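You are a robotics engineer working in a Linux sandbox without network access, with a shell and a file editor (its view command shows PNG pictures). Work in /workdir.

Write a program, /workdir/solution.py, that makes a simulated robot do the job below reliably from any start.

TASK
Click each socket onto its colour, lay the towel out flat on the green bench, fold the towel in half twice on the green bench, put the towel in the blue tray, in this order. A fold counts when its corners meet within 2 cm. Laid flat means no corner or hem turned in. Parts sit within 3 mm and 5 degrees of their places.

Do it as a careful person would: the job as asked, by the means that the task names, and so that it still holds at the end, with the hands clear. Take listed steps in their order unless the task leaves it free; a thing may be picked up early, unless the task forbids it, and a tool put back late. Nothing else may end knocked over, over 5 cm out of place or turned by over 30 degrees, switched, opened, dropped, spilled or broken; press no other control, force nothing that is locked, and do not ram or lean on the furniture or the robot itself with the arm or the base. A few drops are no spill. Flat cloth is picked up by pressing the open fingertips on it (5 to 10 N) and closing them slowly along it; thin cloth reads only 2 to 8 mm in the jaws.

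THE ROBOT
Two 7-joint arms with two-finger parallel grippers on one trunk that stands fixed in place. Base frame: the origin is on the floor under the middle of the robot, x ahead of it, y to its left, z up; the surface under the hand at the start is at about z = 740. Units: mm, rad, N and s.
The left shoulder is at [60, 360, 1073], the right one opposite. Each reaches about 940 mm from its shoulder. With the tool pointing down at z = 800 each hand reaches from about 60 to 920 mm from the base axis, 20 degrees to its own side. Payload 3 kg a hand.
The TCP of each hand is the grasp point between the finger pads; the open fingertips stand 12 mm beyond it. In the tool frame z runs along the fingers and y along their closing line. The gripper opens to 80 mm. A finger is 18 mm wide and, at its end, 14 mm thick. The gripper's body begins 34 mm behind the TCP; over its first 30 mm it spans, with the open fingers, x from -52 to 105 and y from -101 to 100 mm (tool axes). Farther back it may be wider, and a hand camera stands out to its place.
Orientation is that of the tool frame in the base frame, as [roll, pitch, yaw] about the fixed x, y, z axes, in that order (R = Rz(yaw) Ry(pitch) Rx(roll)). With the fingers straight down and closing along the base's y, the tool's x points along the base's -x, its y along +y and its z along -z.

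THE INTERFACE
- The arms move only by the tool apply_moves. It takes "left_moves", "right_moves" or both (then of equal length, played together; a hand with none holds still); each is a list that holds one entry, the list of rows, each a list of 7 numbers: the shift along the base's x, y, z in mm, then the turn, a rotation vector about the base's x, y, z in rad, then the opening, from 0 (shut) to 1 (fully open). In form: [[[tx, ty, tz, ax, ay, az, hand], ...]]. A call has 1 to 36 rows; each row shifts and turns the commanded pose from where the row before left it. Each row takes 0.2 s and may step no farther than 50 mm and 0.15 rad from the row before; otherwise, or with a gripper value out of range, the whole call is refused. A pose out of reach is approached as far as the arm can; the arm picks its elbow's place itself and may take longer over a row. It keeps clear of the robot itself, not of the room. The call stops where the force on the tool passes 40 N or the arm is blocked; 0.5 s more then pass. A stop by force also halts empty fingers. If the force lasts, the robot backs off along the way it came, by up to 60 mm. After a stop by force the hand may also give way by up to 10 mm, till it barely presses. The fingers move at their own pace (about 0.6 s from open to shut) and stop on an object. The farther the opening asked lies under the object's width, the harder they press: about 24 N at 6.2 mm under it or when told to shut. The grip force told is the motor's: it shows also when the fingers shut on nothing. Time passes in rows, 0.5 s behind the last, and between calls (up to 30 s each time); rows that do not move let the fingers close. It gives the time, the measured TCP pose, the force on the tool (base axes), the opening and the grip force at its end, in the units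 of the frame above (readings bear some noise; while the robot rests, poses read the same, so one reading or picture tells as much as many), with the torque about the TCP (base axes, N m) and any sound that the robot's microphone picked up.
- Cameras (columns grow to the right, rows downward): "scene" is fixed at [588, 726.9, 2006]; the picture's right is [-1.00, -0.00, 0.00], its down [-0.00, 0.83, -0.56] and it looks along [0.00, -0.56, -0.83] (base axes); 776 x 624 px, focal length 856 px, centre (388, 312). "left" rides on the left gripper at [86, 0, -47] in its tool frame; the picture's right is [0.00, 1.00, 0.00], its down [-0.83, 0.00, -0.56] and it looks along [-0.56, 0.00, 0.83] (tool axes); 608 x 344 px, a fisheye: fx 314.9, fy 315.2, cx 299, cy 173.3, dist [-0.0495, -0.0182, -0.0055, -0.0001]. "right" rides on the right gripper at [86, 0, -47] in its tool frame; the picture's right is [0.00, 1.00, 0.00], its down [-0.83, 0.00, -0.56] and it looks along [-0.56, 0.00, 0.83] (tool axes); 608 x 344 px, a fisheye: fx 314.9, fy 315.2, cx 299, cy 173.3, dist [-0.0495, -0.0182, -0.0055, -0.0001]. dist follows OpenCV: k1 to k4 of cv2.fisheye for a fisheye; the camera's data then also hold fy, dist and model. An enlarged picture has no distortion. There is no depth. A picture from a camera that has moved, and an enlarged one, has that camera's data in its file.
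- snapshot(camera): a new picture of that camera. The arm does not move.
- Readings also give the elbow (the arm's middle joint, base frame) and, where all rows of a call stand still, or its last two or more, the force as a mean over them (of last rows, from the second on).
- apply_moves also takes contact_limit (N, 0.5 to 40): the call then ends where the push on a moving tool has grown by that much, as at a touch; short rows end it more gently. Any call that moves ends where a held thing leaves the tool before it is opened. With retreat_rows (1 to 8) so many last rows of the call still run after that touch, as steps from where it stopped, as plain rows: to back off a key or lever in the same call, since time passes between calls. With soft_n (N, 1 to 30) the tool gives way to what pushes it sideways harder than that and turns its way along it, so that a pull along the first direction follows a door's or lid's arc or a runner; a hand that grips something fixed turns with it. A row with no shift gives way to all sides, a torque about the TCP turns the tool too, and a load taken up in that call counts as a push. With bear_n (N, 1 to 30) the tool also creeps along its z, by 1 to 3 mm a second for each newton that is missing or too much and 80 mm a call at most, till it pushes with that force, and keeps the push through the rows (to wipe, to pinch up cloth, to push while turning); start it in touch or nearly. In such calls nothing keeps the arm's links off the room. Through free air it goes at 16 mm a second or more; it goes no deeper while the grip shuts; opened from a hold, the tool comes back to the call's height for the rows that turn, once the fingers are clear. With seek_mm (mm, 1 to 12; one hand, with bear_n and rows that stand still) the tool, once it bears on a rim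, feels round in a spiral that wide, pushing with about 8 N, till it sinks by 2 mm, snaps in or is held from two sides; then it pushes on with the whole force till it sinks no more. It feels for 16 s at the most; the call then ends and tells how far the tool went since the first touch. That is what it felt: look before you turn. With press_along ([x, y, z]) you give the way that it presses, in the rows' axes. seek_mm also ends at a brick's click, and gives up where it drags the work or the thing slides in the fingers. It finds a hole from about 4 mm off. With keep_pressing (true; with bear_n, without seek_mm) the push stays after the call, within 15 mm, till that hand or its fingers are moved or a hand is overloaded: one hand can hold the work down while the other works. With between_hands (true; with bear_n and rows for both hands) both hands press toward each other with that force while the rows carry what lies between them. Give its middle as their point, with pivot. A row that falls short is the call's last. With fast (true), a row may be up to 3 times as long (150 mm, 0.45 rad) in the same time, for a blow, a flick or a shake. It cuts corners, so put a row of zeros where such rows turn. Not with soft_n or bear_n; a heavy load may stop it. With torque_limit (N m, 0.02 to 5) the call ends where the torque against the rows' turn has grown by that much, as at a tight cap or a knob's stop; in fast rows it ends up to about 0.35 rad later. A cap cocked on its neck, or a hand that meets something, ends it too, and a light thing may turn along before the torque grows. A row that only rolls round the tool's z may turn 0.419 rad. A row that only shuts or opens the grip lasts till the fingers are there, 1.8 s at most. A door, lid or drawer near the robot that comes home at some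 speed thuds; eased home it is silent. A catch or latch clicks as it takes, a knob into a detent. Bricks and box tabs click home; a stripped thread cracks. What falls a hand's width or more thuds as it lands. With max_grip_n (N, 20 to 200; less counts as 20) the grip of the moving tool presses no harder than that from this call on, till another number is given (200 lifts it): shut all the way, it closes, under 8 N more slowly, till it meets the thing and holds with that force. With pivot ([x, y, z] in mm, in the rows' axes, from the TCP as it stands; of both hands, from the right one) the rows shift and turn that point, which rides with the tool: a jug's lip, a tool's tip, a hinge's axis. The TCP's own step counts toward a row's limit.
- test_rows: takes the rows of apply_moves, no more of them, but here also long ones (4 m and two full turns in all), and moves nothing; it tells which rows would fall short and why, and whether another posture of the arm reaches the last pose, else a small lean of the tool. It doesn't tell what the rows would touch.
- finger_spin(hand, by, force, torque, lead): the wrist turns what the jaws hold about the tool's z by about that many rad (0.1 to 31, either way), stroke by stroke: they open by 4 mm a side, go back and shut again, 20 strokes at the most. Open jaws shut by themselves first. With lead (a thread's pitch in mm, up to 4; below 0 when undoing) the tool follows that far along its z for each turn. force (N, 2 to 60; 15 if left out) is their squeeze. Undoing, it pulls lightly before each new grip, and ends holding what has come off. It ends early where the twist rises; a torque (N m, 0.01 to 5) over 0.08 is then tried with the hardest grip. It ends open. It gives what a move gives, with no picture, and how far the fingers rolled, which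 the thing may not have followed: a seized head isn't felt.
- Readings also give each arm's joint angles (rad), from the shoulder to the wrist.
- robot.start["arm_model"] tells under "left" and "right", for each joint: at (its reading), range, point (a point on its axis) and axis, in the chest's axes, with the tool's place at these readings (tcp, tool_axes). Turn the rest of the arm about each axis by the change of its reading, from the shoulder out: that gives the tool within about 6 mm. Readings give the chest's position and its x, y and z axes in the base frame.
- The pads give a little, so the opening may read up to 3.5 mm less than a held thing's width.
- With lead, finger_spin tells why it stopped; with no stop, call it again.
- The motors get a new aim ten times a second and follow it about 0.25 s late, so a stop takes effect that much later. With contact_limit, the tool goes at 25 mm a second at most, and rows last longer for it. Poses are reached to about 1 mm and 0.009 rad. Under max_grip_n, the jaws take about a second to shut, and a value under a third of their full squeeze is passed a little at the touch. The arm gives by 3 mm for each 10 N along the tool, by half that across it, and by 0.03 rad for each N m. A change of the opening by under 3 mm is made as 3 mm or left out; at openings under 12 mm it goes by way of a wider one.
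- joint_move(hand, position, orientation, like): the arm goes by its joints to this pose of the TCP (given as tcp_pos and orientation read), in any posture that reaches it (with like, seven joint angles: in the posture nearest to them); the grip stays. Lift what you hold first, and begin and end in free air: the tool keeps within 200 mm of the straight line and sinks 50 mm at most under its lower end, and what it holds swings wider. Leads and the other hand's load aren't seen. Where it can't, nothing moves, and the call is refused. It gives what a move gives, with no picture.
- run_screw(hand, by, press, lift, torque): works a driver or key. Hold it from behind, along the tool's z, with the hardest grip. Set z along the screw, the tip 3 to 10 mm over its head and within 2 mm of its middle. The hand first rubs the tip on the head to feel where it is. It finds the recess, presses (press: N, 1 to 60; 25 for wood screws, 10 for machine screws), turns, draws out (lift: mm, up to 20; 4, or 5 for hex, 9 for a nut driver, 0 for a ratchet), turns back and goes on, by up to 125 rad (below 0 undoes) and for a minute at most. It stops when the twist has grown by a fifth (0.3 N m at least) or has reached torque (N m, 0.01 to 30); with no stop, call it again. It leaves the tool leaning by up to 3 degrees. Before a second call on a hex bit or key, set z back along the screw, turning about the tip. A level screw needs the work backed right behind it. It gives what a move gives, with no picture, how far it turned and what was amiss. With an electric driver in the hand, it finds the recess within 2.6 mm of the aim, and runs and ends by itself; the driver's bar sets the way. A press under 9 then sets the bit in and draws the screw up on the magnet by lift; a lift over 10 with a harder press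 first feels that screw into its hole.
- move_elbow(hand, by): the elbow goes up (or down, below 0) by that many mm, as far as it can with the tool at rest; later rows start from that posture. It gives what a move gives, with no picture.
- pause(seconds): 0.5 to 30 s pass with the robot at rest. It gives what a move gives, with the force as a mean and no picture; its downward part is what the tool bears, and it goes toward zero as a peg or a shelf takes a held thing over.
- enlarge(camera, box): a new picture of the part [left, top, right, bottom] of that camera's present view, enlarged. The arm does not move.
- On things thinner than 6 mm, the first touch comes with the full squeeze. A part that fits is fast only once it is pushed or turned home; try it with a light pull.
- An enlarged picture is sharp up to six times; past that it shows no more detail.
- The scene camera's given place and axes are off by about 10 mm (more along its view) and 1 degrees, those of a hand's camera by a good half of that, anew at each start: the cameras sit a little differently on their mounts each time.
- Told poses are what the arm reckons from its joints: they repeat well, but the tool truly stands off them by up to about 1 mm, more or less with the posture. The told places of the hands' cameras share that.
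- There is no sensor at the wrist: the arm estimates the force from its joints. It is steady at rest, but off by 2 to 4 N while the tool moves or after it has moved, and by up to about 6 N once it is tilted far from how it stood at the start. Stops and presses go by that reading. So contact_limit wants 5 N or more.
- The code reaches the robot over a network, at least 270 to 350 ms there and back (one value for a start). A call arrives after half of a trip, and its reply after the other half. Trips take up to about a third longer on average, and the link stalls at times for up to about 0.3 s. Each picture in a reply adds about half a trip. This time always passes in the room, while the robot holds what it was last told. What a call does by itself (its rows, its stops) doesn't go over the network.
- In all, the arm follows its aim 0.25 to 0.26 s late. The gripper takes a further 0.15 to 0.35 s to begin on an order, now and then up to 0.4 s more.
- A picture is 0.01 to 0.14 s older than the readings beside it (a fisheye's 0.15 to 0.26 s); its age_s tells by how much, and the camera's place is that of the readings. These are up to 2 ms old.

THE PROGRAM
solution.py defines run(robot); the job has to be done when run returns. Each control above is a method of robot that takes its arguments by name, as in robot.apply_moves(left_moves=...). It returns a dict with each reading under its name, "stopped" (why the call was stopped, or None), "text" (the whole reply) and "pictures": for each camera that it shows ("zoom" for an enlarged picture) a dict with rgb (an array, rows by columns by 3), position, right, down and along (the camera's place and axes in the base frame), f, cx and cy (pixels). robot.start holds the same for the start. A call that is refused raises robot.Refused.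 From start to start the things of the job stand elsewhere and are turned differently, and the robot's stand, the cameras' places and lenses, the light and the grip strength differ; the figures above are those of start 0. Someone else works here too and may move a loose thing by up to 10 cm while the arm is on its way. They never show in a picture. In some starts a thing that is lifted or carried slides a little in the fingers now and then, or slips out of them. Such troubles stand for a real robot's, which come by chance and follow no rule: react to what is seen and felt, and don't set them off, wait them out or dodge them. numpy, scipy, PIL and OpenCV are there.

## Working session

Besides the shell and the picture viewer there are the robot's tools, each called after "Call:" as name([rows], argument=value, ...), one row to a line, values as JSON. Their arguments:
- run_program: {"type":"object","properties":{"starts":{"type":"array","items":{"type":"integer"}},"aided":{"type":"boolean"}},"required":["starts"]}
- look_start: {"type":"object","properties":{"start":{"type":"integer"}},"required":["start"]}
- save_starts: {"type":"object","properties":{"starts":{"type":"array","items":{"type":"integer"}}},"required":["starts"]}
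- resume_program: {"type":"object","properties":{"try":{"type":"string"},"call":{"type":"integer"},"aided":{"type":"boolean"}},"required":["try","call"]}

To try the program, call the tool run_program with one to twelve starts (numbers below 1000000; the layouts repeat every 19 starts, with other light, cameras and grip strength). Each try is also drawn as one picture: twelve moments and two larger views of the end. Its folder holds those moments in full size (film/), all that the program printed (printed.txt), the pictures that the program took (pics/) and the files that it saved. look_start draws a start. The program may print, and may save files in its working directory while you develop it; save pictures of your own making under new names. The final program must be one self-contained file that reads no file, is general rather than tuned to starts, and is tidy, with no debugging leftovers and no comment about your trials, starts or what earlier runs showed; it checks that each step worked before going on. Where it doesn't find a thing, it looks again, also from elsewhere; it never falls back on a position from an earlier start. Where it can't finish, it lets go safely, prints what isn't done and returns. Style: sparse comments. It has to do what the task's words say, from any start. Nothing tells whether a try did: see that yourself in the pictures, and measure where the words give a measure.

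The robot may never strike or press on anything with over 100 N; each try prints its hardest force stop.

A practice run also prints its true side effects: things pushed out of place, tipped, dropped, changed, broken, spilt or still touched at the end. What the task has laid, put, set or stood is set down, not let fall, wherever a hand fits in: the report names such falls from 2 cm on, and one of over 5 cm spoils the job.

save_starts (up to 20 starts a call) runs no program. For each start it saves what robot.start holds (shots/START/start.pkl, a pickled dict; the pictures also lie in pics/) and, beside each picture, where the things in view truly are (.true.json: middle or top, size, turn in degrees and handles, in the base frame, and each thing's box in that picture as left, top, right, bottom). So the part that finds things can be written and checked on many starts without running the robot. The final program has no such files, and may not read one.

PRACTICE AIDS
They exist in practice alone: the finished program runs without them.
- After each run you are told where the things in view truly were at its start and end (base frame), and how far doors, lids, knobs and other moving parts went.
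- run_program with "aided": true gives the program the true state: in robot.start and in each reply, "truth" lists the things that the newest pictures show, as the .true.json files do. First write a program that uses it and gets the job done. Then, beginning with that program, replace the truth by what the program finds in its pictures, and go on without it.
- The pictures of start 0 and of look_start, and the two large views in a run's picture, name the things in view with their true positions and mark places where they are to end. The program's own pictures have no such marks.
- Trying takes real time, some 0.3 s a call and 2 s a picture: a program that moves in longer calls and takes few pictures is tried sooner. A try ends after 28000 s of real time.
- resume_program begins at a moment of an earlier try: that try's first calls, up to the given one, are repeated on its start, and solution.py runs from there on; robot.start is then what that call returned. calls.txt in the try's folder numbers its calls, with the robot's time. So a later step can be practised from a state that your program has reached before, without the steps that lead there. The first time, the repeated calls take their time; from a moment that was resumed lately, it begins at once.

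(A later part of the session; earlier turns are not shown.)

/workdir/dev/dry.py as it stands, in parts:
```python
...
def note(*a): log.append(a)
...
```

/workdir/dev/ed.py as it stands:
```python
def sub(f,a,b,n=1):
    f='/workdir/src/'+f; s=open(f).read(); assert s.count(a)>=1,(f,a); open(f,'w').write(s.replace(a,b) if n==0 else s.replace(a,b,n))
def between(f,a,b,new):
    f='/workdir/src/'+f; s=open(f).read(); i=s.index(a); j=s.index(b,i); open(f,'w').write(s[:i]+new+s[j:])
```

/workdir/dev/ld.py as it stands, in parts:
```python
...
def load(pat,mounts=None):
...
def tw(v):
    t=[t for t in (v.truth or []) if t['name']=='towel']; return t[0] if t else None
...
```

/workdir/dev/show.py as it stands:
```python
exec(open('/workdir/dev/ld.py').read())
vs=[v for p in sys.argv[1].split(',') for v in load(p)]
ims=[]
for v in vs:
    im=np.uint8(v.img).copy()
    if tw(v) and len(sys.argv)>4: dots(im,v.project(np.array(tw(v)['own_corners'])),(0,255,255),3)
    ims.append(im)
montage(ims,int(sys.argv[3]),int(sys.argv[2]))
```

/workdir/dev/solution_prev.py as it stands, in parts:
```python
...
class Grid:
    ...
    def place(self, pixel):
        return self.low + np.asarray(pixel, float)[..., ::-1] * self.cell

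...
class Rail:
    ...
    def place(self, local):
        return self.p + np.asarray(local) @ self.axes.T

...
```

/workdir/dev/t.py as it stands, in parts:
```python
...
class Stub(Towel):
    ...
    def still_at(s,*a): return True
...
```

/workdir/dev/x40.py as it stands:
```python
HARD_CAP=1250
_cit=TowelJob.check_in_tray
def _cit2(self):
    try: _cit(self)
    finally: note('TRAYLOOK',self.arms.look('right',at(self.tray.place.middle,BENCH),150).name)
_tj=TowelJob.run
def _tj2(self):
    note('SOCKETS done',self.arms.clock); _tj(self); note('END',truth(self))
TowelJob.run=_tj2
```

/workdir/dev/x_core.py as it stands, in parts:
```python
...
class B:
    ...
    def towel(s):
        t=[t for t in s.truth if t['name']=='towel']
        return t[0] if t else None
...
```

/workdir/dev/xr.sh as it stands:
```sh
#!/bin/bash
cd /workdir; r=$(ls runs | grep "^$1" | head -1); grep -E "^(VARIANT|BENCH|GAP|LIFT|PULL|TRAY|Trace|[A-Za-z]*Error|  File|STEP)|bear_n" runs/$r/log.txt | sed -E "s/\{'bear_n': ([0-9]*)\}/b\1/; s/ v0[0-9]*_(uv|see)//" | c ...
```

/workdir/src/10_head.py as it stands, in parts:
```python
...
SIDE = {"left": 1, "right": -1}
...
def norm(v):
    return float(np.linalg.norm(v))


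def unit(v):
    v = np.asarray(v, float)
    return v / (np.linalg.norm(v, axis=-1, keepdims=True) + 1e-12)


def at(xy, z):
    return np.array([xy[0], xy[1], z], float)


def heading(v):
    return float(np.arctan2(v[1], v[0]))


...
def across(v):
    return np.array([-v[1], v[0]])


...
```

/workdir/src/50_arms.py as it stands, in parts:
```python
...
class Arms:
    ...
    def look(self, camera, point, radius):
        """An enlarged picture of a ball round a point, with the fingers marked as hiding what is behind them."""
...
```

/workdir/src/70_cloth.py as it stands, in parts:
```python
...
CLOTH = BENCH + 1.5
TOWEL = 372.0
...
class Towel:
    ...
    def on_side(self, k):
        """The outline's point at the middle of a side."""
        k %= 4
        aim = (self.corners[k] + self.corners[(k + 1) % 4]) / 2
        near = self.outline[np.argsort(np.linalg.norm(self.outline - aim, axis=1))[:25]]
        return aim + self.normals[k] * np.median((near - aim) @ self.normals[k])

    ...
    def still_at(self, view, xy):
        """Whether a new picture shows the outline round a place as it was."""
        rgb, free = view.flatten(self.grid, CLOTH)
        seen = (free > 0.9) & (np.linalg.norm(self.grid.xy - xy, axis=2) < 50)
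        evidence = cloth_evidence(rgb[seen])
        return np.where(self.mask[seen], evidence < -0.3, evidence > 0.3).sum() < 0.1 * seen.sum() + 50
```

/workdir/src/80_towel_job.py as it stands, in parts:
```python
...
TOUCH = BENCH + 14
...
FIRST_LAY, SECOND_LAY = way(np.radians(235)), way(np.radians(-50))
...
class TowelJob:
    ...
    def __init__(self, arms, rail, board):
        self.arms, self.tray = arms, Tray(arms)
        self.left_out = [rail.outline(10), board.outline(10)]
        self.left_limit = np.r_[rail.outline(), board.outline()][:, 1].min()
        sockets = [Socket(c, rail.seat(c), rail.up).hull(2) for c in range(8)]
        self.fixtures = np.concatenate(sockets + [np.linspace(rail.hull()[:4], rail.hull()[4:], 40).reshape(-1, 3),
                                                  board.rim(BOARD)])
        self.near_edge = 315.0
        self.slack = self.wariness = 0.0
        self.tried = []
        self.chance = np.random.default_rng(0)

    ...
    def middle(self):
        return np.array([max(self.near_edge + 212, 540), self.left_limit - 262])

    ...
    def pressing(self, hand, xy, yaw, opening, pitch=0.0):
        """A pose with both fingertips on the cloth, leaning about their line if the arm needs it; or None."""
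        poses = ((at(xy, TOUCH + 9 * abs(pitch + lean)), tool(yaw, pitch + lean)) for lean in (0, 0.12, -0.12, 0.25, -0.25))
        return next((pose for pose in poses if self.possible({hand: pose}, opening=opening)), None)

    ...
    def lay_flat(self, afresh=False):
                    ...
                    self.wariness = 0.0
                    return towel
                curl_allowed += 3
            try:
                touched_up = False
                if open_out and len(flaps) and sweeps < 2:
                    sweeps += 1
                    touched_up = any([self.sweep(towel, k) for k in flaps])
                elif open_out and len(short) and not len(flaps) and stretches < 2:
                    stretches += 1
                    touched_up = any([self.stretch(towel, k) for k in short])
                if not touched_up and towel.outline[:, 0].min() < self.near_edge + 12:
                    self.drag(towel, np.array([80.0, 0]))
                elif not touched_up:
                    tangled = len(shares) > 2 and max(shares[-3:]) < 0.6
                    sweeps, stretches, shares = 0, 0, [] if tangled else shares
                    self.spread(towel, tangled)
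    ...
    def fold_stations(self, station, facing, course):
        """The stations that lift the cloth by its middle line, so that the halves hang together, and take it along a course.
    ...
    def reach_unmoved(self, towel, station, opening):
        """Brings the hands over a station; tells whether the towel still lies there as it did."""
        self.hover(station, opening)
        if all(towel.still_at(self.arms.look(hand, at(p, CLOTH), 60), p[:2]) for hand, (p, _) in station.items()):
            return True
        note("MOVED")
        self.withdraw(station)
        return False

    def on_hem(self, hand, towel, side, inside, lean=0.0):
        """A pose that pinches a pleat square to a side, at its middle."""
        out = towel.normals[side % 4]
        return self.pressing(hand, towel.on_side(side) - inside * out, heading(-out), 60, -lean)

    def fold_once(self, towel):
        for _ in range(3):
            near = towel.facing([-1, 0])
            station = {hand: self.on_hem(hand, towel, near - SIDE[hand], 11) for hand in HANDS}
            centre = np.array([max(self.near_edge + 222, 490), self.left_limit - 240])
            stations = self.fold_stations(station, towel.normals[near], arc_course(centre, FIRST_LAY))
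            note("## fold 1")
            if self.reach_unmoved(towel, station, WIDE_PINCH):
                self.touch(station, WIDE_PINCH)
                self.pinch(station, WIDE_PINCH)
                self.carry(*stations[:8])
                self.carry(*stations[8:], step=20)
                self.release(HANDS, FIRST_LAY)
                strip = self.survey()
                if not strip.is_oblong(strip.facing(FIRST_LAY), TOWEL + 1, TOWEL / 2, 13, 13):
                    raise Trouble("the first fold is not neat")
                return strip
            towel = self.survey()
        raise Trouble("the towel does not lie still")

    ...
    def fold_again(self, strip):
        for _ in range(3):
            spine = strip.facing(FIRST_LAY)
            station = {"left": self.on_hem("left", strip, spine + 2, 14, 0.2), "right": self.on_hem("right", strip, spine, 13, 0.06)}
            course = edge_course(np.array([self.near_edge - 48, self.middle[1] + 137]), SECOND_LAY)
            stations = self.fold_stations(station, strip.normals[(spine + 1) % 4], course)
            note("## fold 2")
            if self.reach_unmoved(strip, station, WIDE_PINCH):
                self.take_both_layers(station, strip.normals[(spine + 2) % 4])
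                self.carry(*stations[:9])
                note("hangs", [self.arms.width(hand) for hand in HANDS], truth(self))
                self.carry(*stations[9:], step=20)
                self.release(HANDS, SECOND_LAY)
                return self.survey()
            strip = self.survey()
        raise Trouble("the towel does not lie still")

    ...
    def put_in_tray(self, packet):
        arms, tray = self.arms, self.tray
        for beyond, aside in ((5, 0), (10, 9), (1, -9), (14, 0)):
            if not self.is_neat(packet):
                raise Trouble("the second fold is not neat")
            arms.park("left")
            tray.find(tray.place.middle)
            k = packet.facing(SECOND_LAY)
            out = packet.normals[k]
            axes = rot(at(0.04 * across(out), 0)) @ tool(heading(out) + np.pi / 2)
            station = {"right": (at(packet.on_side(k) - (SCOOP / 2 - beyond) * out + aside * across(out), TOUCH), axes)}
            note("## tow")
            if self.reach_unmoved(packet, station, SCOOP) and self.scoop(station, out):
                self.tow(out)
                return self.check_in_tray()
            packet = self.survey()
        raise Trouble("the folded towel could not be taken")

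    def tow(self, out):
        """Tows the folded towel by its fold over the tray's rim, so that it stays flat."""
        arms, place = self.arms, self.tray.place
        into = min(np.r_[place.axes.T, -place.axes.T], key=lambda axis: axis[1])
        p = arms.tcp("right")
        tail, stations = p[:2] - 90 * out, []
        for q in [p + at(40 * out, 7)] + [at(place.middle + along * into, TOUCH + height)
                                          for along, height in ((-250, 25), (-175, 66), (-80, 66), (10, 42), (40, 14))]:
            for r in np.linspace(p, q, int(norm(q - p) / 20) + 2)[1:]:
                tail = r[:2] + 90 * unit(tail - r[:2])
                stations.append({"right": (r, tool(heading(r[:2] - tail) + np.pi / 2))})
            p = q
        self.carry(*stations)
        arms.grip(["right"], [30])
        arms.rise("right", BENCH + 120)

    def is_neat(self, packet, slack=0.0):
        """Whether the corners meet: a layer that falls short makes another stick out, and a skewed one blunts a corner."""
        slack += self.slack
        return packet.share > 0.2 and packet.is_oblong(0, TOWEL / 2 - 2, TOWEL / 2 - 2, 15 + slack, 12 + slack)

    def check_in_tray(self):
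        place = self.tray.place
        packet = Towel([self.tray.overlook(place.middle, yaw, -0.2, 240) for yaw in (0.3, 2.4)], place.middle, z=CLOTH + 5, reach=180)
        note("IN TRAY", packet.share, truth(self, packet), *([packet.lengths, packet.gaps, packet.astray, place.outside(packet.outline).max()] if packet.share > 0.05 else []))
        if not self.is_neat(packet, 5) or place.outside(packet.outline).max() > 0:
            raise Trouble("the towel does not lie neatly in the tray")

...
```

```bash
cd /workdir; dev/xr.sh 088 330; python3 dev/br.py '078_*' | cut -c1-900
```

```text
VARIANT {'aside': -24, 'steps': [(0, 0.04, 0, 0, 9)], 'looks': (2,)}
  #4 t=568 2 b9 (r [492.0,-198.9,754.8] (-1 1 9) 77.50 0)  
  #5 t=574 23 b9 (r [473.0,-171.5,755.5] (2 0 9) 7.60 28)  
GAP 0 slid 0 u (-5 2 -2 -16) v (5 0 0 5) z (5 4 3 1) max 18 w 7.60
STEP 2 slid -242 u (-7 1 -1 -15) v (-2 0 0 7) z (6 4 3 1) max 18 w 6.90
TRAY slid -430 u (-14 1 -1 -4) v (7 0 0 5) z (10 8 7 5) max 16 w 29.70
start437 !<a hand did not get through: stop> SOCKETS done 360.40 [.40] S [.53] S [.91] N [.01] F1@562 [.51] F2 p4.2 a6.5 [.25] TOW s11.5 TRAY END@692
start438 !<the socket is not on its stud> !<the socket is not where it was> !<the socket is not on its stud> !<the socket is not in the fingers> SOCKETS done 485.60 [.28] S [.58] S [.85] S [.01] F1@700 [.51] F2 p3.9 a6.2 [.25] TOW s6.6 TRAY END@853
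start439 !<the socket is not where it was> HARD CAP
start440 SOCKETS done 406.80 [.20] o [.43] S [.51] o [.42] S [.66] S [.88] N [.90] S [.01] F1@793 [.50] F2 p3.8 a4.0 [.25] TOW s7.2 TRAY END@929
start441 SOCKETS done 350.80 [.23] S [.54] S [.99] str362 [.01] N [.99] str361 [.01] F1@615 [.51] F2 p3.4 a4.9 [.25] TOW s6.5 TRAY !<the towel does not lie neatly in> [.15] o [.23] S [.33] S [.91] sweep11 sweep53 [.01] N [.91] sweep14 [.92] N [.99] str356 [.02] F1@1121 [.52] F2 p2.3 p3.4 a4.6 [.25] !<the second fold is not neat> HARD CAP
start443 !<the socket is not where it was> SOCKETS done 381.20 [.25] S [.68] S [.00] str363 [.02] F1@532 [.51] F2 p4.2 a4.7 [.25] TOW s8.6 TRAY END@663
start444 SOCKETS done 294.90 [.20] S [.61] S [.00] sweep21 [.00] N [.99] sweep40 [.99] sweep43 [.99] N [.01] F1@667 [.52] F2 p4.2 a4.8 [.25] TOW s8.4 TRAY END@791
start445 SOCKETS done 329.70 [.24] S [.59] S [.99] N [.01] F1@518 [.51] F2 p4.2 a5.6 [.25] TOW s12.9 TRAY !<the towel does not lie neatly in> [.11] o [.18] o [.32] S [.61] S [.01] F1@879 [.51] F2 p4.2 a7.3 [.25] TOW s14.7 TRAY END@1005
start448 SOCKETS done 376.30 [.30] S [.61] S [.77] S !<the towel slipped out of the fin> [.35] S [.00] str361 [.02] F1@652 [.51] F2 p5.4 a4.5 [.25] TOW s6.7 TRAY END@794
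start449 !<a hand did not get through: stop> !<the socket is not on its stud> SOCKETS done 577.60 [.28] S [.48] S [.95] str363 str345 [.97] sweep12 [.98] str361 [.99] N [.97] sweep34 [.92] sweep22 [.93] N [.98] str363 [.99] F1@984 [.51] F2 MOVED [.51] F2 MOVED [.51] F2 MOVED [.51] !<the towel does not lie still> [.51] drag [.51] o [.30] drag [.35] S [.50] o HARD CAP
start451 SOCKETS done 280.50 [.30] S [.62] S [.01] F1@444 [.52] F2 p4.0 a4.6 [.24] TOW s8.6 TRAY END@591
start454 SOCKETS done 351.30 [.22] S [.60] S [.89] str329 str334 [.87] sweep11 [.90] str330 str337 [.88] N [.95] sweep61 sweep11 [.95] str352 [.99] N [.00] F1@740 [.51] F2 p4.2 a4.5 [.24] TOW s9.0 TRAY END@880
```

```bash
cd /workdir; python3 dev/pk.py '078_*' all 2>&1 | grep -v "^      tray" | cut -c1-150; grep -h -A1 "^## fold 2" runs/078_*/log.txt >/dev/null; for d in runs/078_*; do grep -E "^STATE|^## fold" $d/log.txt | grep -B1 -A1 "^## fold 1" | grep STATE | cut -c1-175; done
```

```text
437 104 (4.20) u [-1  4  1 -4] v [ 2 -2 -4  4] z [4 4 1 1] max 10 pairs 9 [191 183 186 187] [6 3 3 5]
438 126 (3.90) u [ 0  7  1 -8] v [-2 -1 -2  5] z [11  8  2  1] max 17 pairs 14 [190 182 184 181] [7 3 4 6]
440 120 (3.80) u [  1   7   3 -11] v [ 4 -4 -4  5] z [3 4 2 1] max 20 pairs 17 [192 179 186 188] [8 8 3 4]
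441 106 (3.40) u [ -1   4   6 -10] v [ 3 -3 -4  4] z [6 5 2 1] max 17 pairs 17 [192 179 185 182] [6 7 3 3]
441 158 (2.30) (3.40) u [  2   5   9 -16] v [ 11  -2 -10   1] z [4 1 1 1] max 26 pairs 26 [204 175 184 189] [10 17 18  3]
443 105 (4.20) u [  2   4   4 -11] v [ 3 -4 -4  4] z [11  4  2  1] max 17 pairs 17 [191 180 183 184] [6 3 4 3]
444 110 (4.20) u [ 1  4  4 -9] v [-2 -3 -1  6] z [17  7  6  1] max 20 pairs 20 [194 184 186 181] [9 5 3 2]
445 97 (4.20) u [ 1  3  2 -5] v [ 1 -6  1  4] z [4 3 1 1] max 12 pairs 7 [192 183 183 180] [5 4 3 5]
445 133 (4.20) u [ 2  4  0 -6] v [ 0 -5 -2  7] z [13  6  1  2] max 15 pairs 15 [193 183 185 184] [10  3  4  5]
448 108 (5.40) u [  6   5   4 -14] v [ 1 -3 -4  6] z [9 3 1 1] max 22 pairs 22 [189 180 185 184] [4 5 5 1]
449 159 u [ 187  186 -188 -185] v [ 1  1 -4  2] z [2 1 1 2] max 374 pairs 373 [187 375 189 371] [6 1 3 7]
449 165 u [ 187  186 -188 -185] v [ 2  1 -4  1] z [2 1 1 2] max 374 pairs 373 [187 376 189 371] [5 0 3 7]
449 171 u [ 187  186 -188 -185] v [ 1  1 -4  1] z [2 1 1 2] max 374 pairs 373 [187 377 189 372] [6 0 3 7]
451 90 (4.00) u [  3   6   3 -12] v [ 3 -3 -3  4] z [5 4 2 1] max 19 pairs 16 [189 178 182 183] [3 3 2 3]
454 125 (4.20) u [  4   5   4 -13] v [ 0 -2 -3  6] z [4 2 1 1] max 20 pairs 18 [193 180 182 179] [6 4 3 0]
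STATE 1.01 open 1.00 z [1, 1, 1, 1] d [363, 377, 372, 370, 523, 524] [377.2,377.0,371.7,366.9] [4.3,4.0,6.0,2.7] [1.0,1.7,1.2,2.59] [7.1,2.9,6.4,5.4]
STATE 0.51 open 0.52 z [9, 1, 1, 8] d [367, 3, 370, 4, 368, 368] [189.2,378.9,185.8,371.3] [3.39,2.88,2.78,3.95] [0.31,0.88,0.31,2.25] [7.6,3.2,1.7,11.6]
STATE 1.01 open 1.00 z [1, 9, 1, 1] d [367, 369, 375, 375, 529, 521] [376.2,372.3,370.5,371.4] [3.5,3.4,3.7,4.8] [1.45,2.15,3.62,2.18] [6.5,2.6,4.5,13.5]
STATE 0.51 open 0.52 z [3, 8, 5, 1] d [368, 5, 369, 3, 370, 367] [187.4,378.3,189.0,369.8] [2.8,3.8,4.2,2.2] [0.75,1.04,1.72,1.81] [11.9,3.9,2.2,5.4]
STATE 1.01 open 0.99 z [1, 1, 1, 1] d [372, 361, 372, 374, 520, 526] [376.0,373.0,369.9,375.3] [3.9,6.0,3.6,2.6] [1.84,2.23,1.62,1.45] [0.4,0.0,4.1,2.8]
STATE 0.50 open 0.51 z [1, 1, 1, 1] d [9, 363, 7, 374, 369, 368] [184.6,378.6,180.5,376.6] [6.2,5.9,4.2,4.6] [1.59,3.18,1.28,1.69] [0.9,27.2,18.5,1.8]
STATE 1.01 open 1.00 z [1, 1, 1, 11] d [372, 371, 371, 367, 524, 524] [376.6,369.5,377.9,369.6] [3.8,2.6,5.3,4.7] [0.82,1.84,2.1,1.21] [5.0,5.2,15.6,3.2]
STATE 0.51 open 0.51 z [3, 2, 1, 14] d [3, 368, 13, 363, 366, 365] [187.6,377.7,188.2,369.8] [4.0,3.6,5.6,2.4] [0.92,1.27,1.04,1.51] [7.0,10.0,9.8,13.5]
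STATE 1.02 open 1.00 z [1, 2, 1, 11] d [372, 375, 374, 373, 530, 526] [376.2,372.2,378.8,370.5] [3.1,3.2,4.4,1.0] [1.08,1.67,1.31,1.26] [5.0,2.1,12.4,6.0]
STATE 0.52 open 0.52 z [1, 1, 4, 13] d [370, 5, 368, 13, 373, 365] [188.0,377.7,190.1,373.2] [0.69,3.46,3.63,2.95] [0.6,1.21,0.94,1.39] [10.3,5.0,3.0,10.2]
STATE 1.02 open 1.00 z [1, 1, 7, 13] d [375, 374, 374, 372, 527, 529] [375.1,373.9,374.3,376.7] [2.5,4.4,2.7,2.6] [1.02,1.42,1.24,1.33] [3.6,1.8,1.0,16.2]
STATE 0.51 open 0.52 z [1, 1, 8, 13] d [371, 7, 371, 12, 372, 371] [188.0,380.6,187.7,372.8] [2.88,3.34,2.83,2.3] [1.02,0.71,0.89,0.8] [7.7,2.1,1.0,17.1]
STATE 1.01 open 0.99 z [1, 14, 7, 13] d [370, 364, 369, 371, 521, 521] [377.3,374.4,370.5,372.0] [2.7,7.8,3.3,4.0] [2.0,1.5,5.6,1.0] [1.4,9.8,6.9,15.8]
STATE 0.52 open 0.52 z [1, 14, 6, 1] d [13, 365, 7, 368, 364, 370] [186.8,381.9,189.4,374.6] [3.9,5.0,2.4,4.8] [0.45,1.16,1.01,1.89] [13.6,7.4,1.0,2.7]
STATE 1.01 open 1.00 z [1, 1, 3, 1] d [360, 372, 370, 372, 519, 524] [376.9,375.0,369.3,373.2] [7.6,3.5,3.0,8.3] [1.2,1.4,6.3,3.2] [3.1,2.2,3.5,4.5]
STATE 0.51 open 0.52 z [2, 1, 1, 1] d [367, 7, 370, 3, 368, 369] [188.1,378.3,189.2,371.4] [2.05,3.31,2.2,3.64] [0.92,0.79,0.84,1.98] [4.5,5.4,4.3,4.4]
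STATE 1.01 open 0.99 z [1, 6, 1, 1] d [366, 371, 367, 374, 525, 520] [376.2,380.5,368.4,370.5] [6.8,10.4,1.7,3.2] [3.0,1.6,5.0,1.0] [0.4,8.0,4.2,9.5]
STATE 0.51 open 0.52 z [9, 7, 1, 7] d [371, 6, 366, 10, 368, 368] [187.4,377.6,187.1,372.7] [2.2,4.3,4.2,3.5] [0.43,2.58,0.44,1.08] [12.7,4.7,19.0,20.9]
STATE 1.02 open 1.00 z [1, 1, 11, 1] d [374, 369, 369, 372, 523, 527] [375.5,374.5,371.7,377.1] [4.1,4.3,3.4,3.7] [2.35,2.55,1.88,2.47] [12.1,1.4,1.0,0.4]
STATE 0.51 open 0.52 z [1, 1, 9, 1] d [373, 8, 368, 12, 373, 367] [189.2,379.8,185.6,375.0] [3.6,4.2,8.3,4.5] [1.35,3.95,0.56,1.34] [13.2,3.3,28.9,0.6]
STATE 0.99 open 1.00 z [1, 1, 1, 20] d [371, 375, 370, 368, 524, 525] [366.1,363.8,371.4,373.3] [10.8,2.9,0.5,2.0] [1.9,4.8,2.1,3.4] [9.1,14.3,16.8,6.5]
STATE 0.51 open 0.52 z [1, 2, 2, 1] d [1, 372, 6, 373, 370, 374] [187.1,376.2,189.3,371.3] [5.1,0.6,3.4,6.6] [1.07,1.34,1.09,2.34] [6.3,6.3,11.4,6.7]
STATE 1.01 open 0.99 z [1, 1, 1, 13] d [372, 374, 366, 373, 522, 527] [373.3,374.0,370.7,375.4] [5.7,2.7,2.9,0.6] [2.0,0.81,1.87,1.3] [2.1,0.8,15.3,8.8]
STATE 0.52 open 0.52 z [1, 1, 3, 14] d [370, 3, 372, 13, 371, 370] [187.8,381.1,188.3,374.0] [2.8,2.9,3.3,4.2] [0.68,0.3,0.8,1.48] [10.7,3.3,0.1,18.1]
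STATE 1.00 open 1.00 z [1, 4, 1, 5] d [373, 375, 363, 373, 527, 521] [372.7,374.1,375.5,365.8] [3.9,2.6,4.0,2.6] [1.07,0.88,1.18,2.35] [11.8,7.0,6.7,13.4]
STATE 0.51 open 0.52 z [1, 1, 3, 7] d [372, 3, 369, 8, 375, 366] [187.4,376.0,186.9,377.5] [4.3,2.8,2.2,3.9] [0.99,0.62,0.74,1.41] [10.4,5.1,4.8,10.0]
```

```bash
cd /workdir; cat > dev/f1.py <<'E'
exec(open('/workdir/dev/ld.py').read())
import re
def one(run,n): return load(f'{run}/v{n:03d}_*')[0]
def corners(run,n): return np.array(tw(one(run,n))['own_corners'])
R=[]
for d in sorted(glob.glob('/workdir/runs/'+sys.argv[1])):
    run=os.path.basename(d); last=0; flat=None
    for l in open(d+'/log.txt'):
        m=re.search(r' v(\d+)_',l)
        if m: last=int(m.group(1))
        if l.startswith('## fold 1'): flat=last
        if l.startswith('STATE') and flat:
            C0=corners(run,flat); C=corners(run,last); flat=None; B=np.argsort(C0[:,0])[:2]; T=np.argsort(C0[:,0])[2:]
            B=B[np.argsort(C[B,0])]; T=T[np.argsort(C[T,0])]; a=unit(C[B[1],:2]-C[B[0],:2]); b=across(a); b*=np.sign(b@-FIRST_LAY)
            r=[(C[T[i],:2]-C[B[i],:2])@w for w in (b,a) for i in (0,1)]
            if np.abs(r).max()<30: R.append(r)
            print(run[9:],'top-bottom outward',np.round(r[:2]),'along',np.round(r[2:]))
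print(np.mean(R,0),np.std(R,0))
E
python3 dev/f1.py '0[67]8_*' | tail -32
```

```text
383 top-bottom outward [7. 2.] along [ -4. -11.]
409 top-bottom outward [ 4. -5.] along [ -4. -10.]
420 top-bottom outward [2. 3.] along [-8. -7.]
422 top-bottom outward [2. 4.] along [-0. -5.]
422 top-bottom outward [2. 3.] along [ 1. -1.]
423 top-bottom outward [1. 6.] along [3. 0.]
423 top-bottom outward [2. 3.] along [-0. -7.]
425 top-bottom outward [ 3. -1.] along [ 1. -2.]
427 top-bottom outward [6. 6.] along [ 0. -8.]
429 top-bottom outward [ 2. -1.] along [ 8. -1.]
431 top-bottom outward [9. 9.] along [4. 4.]
431 top-bottom outward [2. 8.] along [-1.  2.]
433 top-bottom outward [-1.  5.] along [-2. -1.]
433 top-bottom outward [1. 6.] along [  0. -11.]
434 top-bottom outward [5. 3.] along [3. 3.]
434 top-bottom outward [3. 5.] along [ 2. -2.]
436 top-bottom outward [3. 5.] along [ 3. -5.]
437 top-bottom outward [3. 4.] along [ 1. -2.]
438 top-bottom outward [-3.  2.] along [2. 1.]
440 top-bottom outward [6. 7.] along [ 5. -6.]
441 top-bottom outward [ 2. -2.] along [ 2. -3.]
441 top-bottom outward [ 4. -2.] along [-3. -5.]
443 top-bottom outward [4. 1.] along [-0. -1.]
444 top-bottom outward [-1.  2.] along [-2. -5.]
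445 top-bottom outward [8. 2.] along [ 1. -3.]
445 top-bottom outward [ 2. 10.] along [-3.  3.]
448 top-bottom outward [ 2. 11.] along [-0. -5.]
449 top-bottom outward [0. 5.] along [-1. -3.]
451 top-bottom outward [2. 1.] along [-2.  0.]
454 top-bottom outward [2. 2.] along [-3. -6.]
[ 2.79  3.45  0.15 -3.21] [2.55 3.56 3.   3.98]
```

```bash
cd /workdir; python3 - <<'E'
exec(open('/workdir/dev/ed.py').read())
f='80_towel_job.py'
sub(f,'''        self.tried = []
''','''        self.tried, self.doubted = [], np.zeros(2)
''')
sub(f,'''        if all(towel.still_at(self.arms.look(hand, at(p, CLOTH), 60), p[:2]) for hand, (p, _) in station.items()):
            return True
        note("MOVED")
''','''        confirmed = norm(towel.middle - self.doubted) < 3
        if confirmed or all(towel.still_at(self.arms.look(hand, at(p, CLOTH), 60), p[:2]) for hand, (p, _) in station.items()):
            return True
        note("MOVED")
        self.doubted = towel.middle
''')
sub('70_cloth.py','0.1 * seen.sum() + 50','0.13 * seen.sum() + 50')
sub(f,'''    def on_hem(self, hand, towel, side, inside, lean=0.0):
        """A pose that pinches a pleat square to a side, at its middle."""
        out = towel.normals[side % 4]
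        return self.pressing(hand, towel.on_side(side) - inside * out, heading(-out), 60, -lean)
''','''    def on_hem(self, hand, towel, side, facing, inside, lean=0.0):
        """A pose that pinches a pleat square to a side, at its middle; the half that is to lie beneath gets a little more."""
        out = towel.normals[side % 4]
        return self.pressing(hand, towel.on_side(side) - inside * out - 1.5 * facing, heading(-out), 60, -lean)
''')
sub(f,'self.on_hem(hand, towel, near - SIDE[hand], 11)','self.on_hem(hand, towel, near - SIDE[hand], towel.normals[near], 11)')
sub(f,'''            station = {"left": self.on_hem("left", strip, spine + 2, 14, 0.2), "right": self.on_hem("right", strip, spine, 13, 0.06)}
''','''            facing = strip.normals[(spine + 1) % 4]
            station = {"left": self.on_hem("left", strip, spine + 2, facing, 14, 0.2),
                       "right": self.on_hem("right", strip, spine, facing, 13, 0.06)}
''')
sub(f,'self.fold_stations(station, strip.normals[(spine + 1) % 4], course)','self.fold_stations(station, facing, course)')
sub(f,'''        arms, tray = self.arms, self.tray
        for beyond, aside in ((5, 0), (10, 9), (1, -9), (14, 0)):
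''','''        """Takes the second fold toward its closed end, where the layers cannot slide on each other."""
        arms, tray = self.arms, self.tray
        for beyond, aside in ((5, -46), (10, -39), (1, -53), (14, -46)):
''')
sub(f,'self.tow(out)','self.tow(out, aside)')
sub(f,'def tow(self, out):','def tow(self, out, aside):')
sub(f,'''        for q in [p + at(40 * out, 7)] + [at(place.middle + along * into, TOUCH + height)
''','''        for q in [p + at(40 * out, 7)] + [at(place.middle + along * into + 0.9 * aside * across(into), TOUCH + height)
''')
sub(f,'''        if not self.is_neat(packet, 5) or place''','''        if not self.is_neat(packet, 14) or place''')
sub(f,'elif open_out and len(short) and not len(flaps) and stretches < 2:','elif open_out and len(short) and not len(flaps) and stretches < 2 and towel.lengths.min() > TOWEL - 32:')
E
sed -n 298,340p src/80_towel_job.py; cat dev/xt.py dev/x40.py > dev/t.py; dev/build.sh dev/t.py; timeout 500 python3 dev/dry.py 5 9 2>&1 | tail -8
```

```text
                for station, t in zip(stations, np.linspace(0, 1, 7)):
                    station[hand] = (at(middle + t * (at(self.middle, 0) - middle), TOUCH + (HANG - TOUCH) * np.sqrt(t))
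                                     + SIDE[hand] * (1 + t * shrink) * rot(t * swing * UP) @ half, tool(yaw + t * turn))
                stations[0][hand] = (p, axes)
            if max(strains) < 2.4 and self.possible(stations[0], *map(ease, stations[1:]), opening=PINCH):
                plans.append((max(strains), stations))
        return plans and (min(plans, key=lambda plan: plan[0])[1], lay)

    def spread(self, towel, tangled):
        """Takes the towel by what seem to be neighbouring corners, or else by one tip, and lays it down afresh."""
        tips = towel.tips()
        in_vain = [xy for share, xy in self.tried[-10:] if abs(share - towel.share) < 0.04]
        worth = {tip: np.sqrt(tip.crisp) + 0.15 * self.chance.random() - 0.35 * sum(norm(tip.xy - xy) < 50 for xy in in_vain)
                 for tip in tips}

        def merit(pair):
            line = pair[0].xy - pair[1].xy
            length = norm(line)
            return worth[pair[0]] + worth[pair[1]] + (length / 350 if length < TOWEL + 18 else 0) + 0.15 * line[1] / length

        pairs = [pair for pair in permutations(tips, 2) if norm(pair[0].xy - pair[1].xy) > 170 and (pair[0].xy - pair[1].xy)[1] > -90]
        pairs = sorted(pairs, key=merit, reverse=True)[:0 if tangled else 6]
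        nearly_flat = towel.share > 0.85 and towel.is_oblong(0, TOWEL, TOWEL, 60, 60)
        if nearly_flat and (towel.share > 0.96 or len(in_vain) < 4):
            near = towel.facing([-1, 0])
            pairs.insert(0, (towel.corner_tip(near), towel.corner_tip(near + 1)))
        for pair in pairs:
            plan = self.plan_spread(towel, dict(zip(HANDS, pair)), 70 if nearly_flat else 42)
            if plan:
                note("## spread", plan[1], [(t.xy, t.crisp, label(self, t)) for t in pair])
                self.tried += [(towel.share, tip.xy) for tip in pair]
                return self.lay_by_two(*plan)
        for tip in sorted(tips, key=worth.get, reverse=True):
            for hand, run in product(sorted(HANDS, key=lambda h: -SIDE[h] * tip.xy[1]), (42, -42)):
                for p, axes, _ in self.hem_grasps(hand, tip, run):
                    note("## by one", hand, tip.xy, tip.crisp, label(self, tip))
                    self.tried.append((towel.share, tip.xy))
                    self.hover({hand: (p, axes)}, PINCH)
                    self.touch({hand: (p, axes)}, PINCH)
                    self.pinch({hand: (p, axes)}, PINCH)
                    return self.lay_by_one(hand)
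        self.drag(towel, self.middle - towel.middle)

2149 solution.py
layout 5 [ 572.   -145.88] 360.0 116 [ 592.   -528.88]
   no stretch [0. 1.]
   no stretch [-0. -1.]
   no stretch [ 0.1  -0.99]
layout 9 [ 540. -132.] 310.0 130 [ 560. -515.]
```

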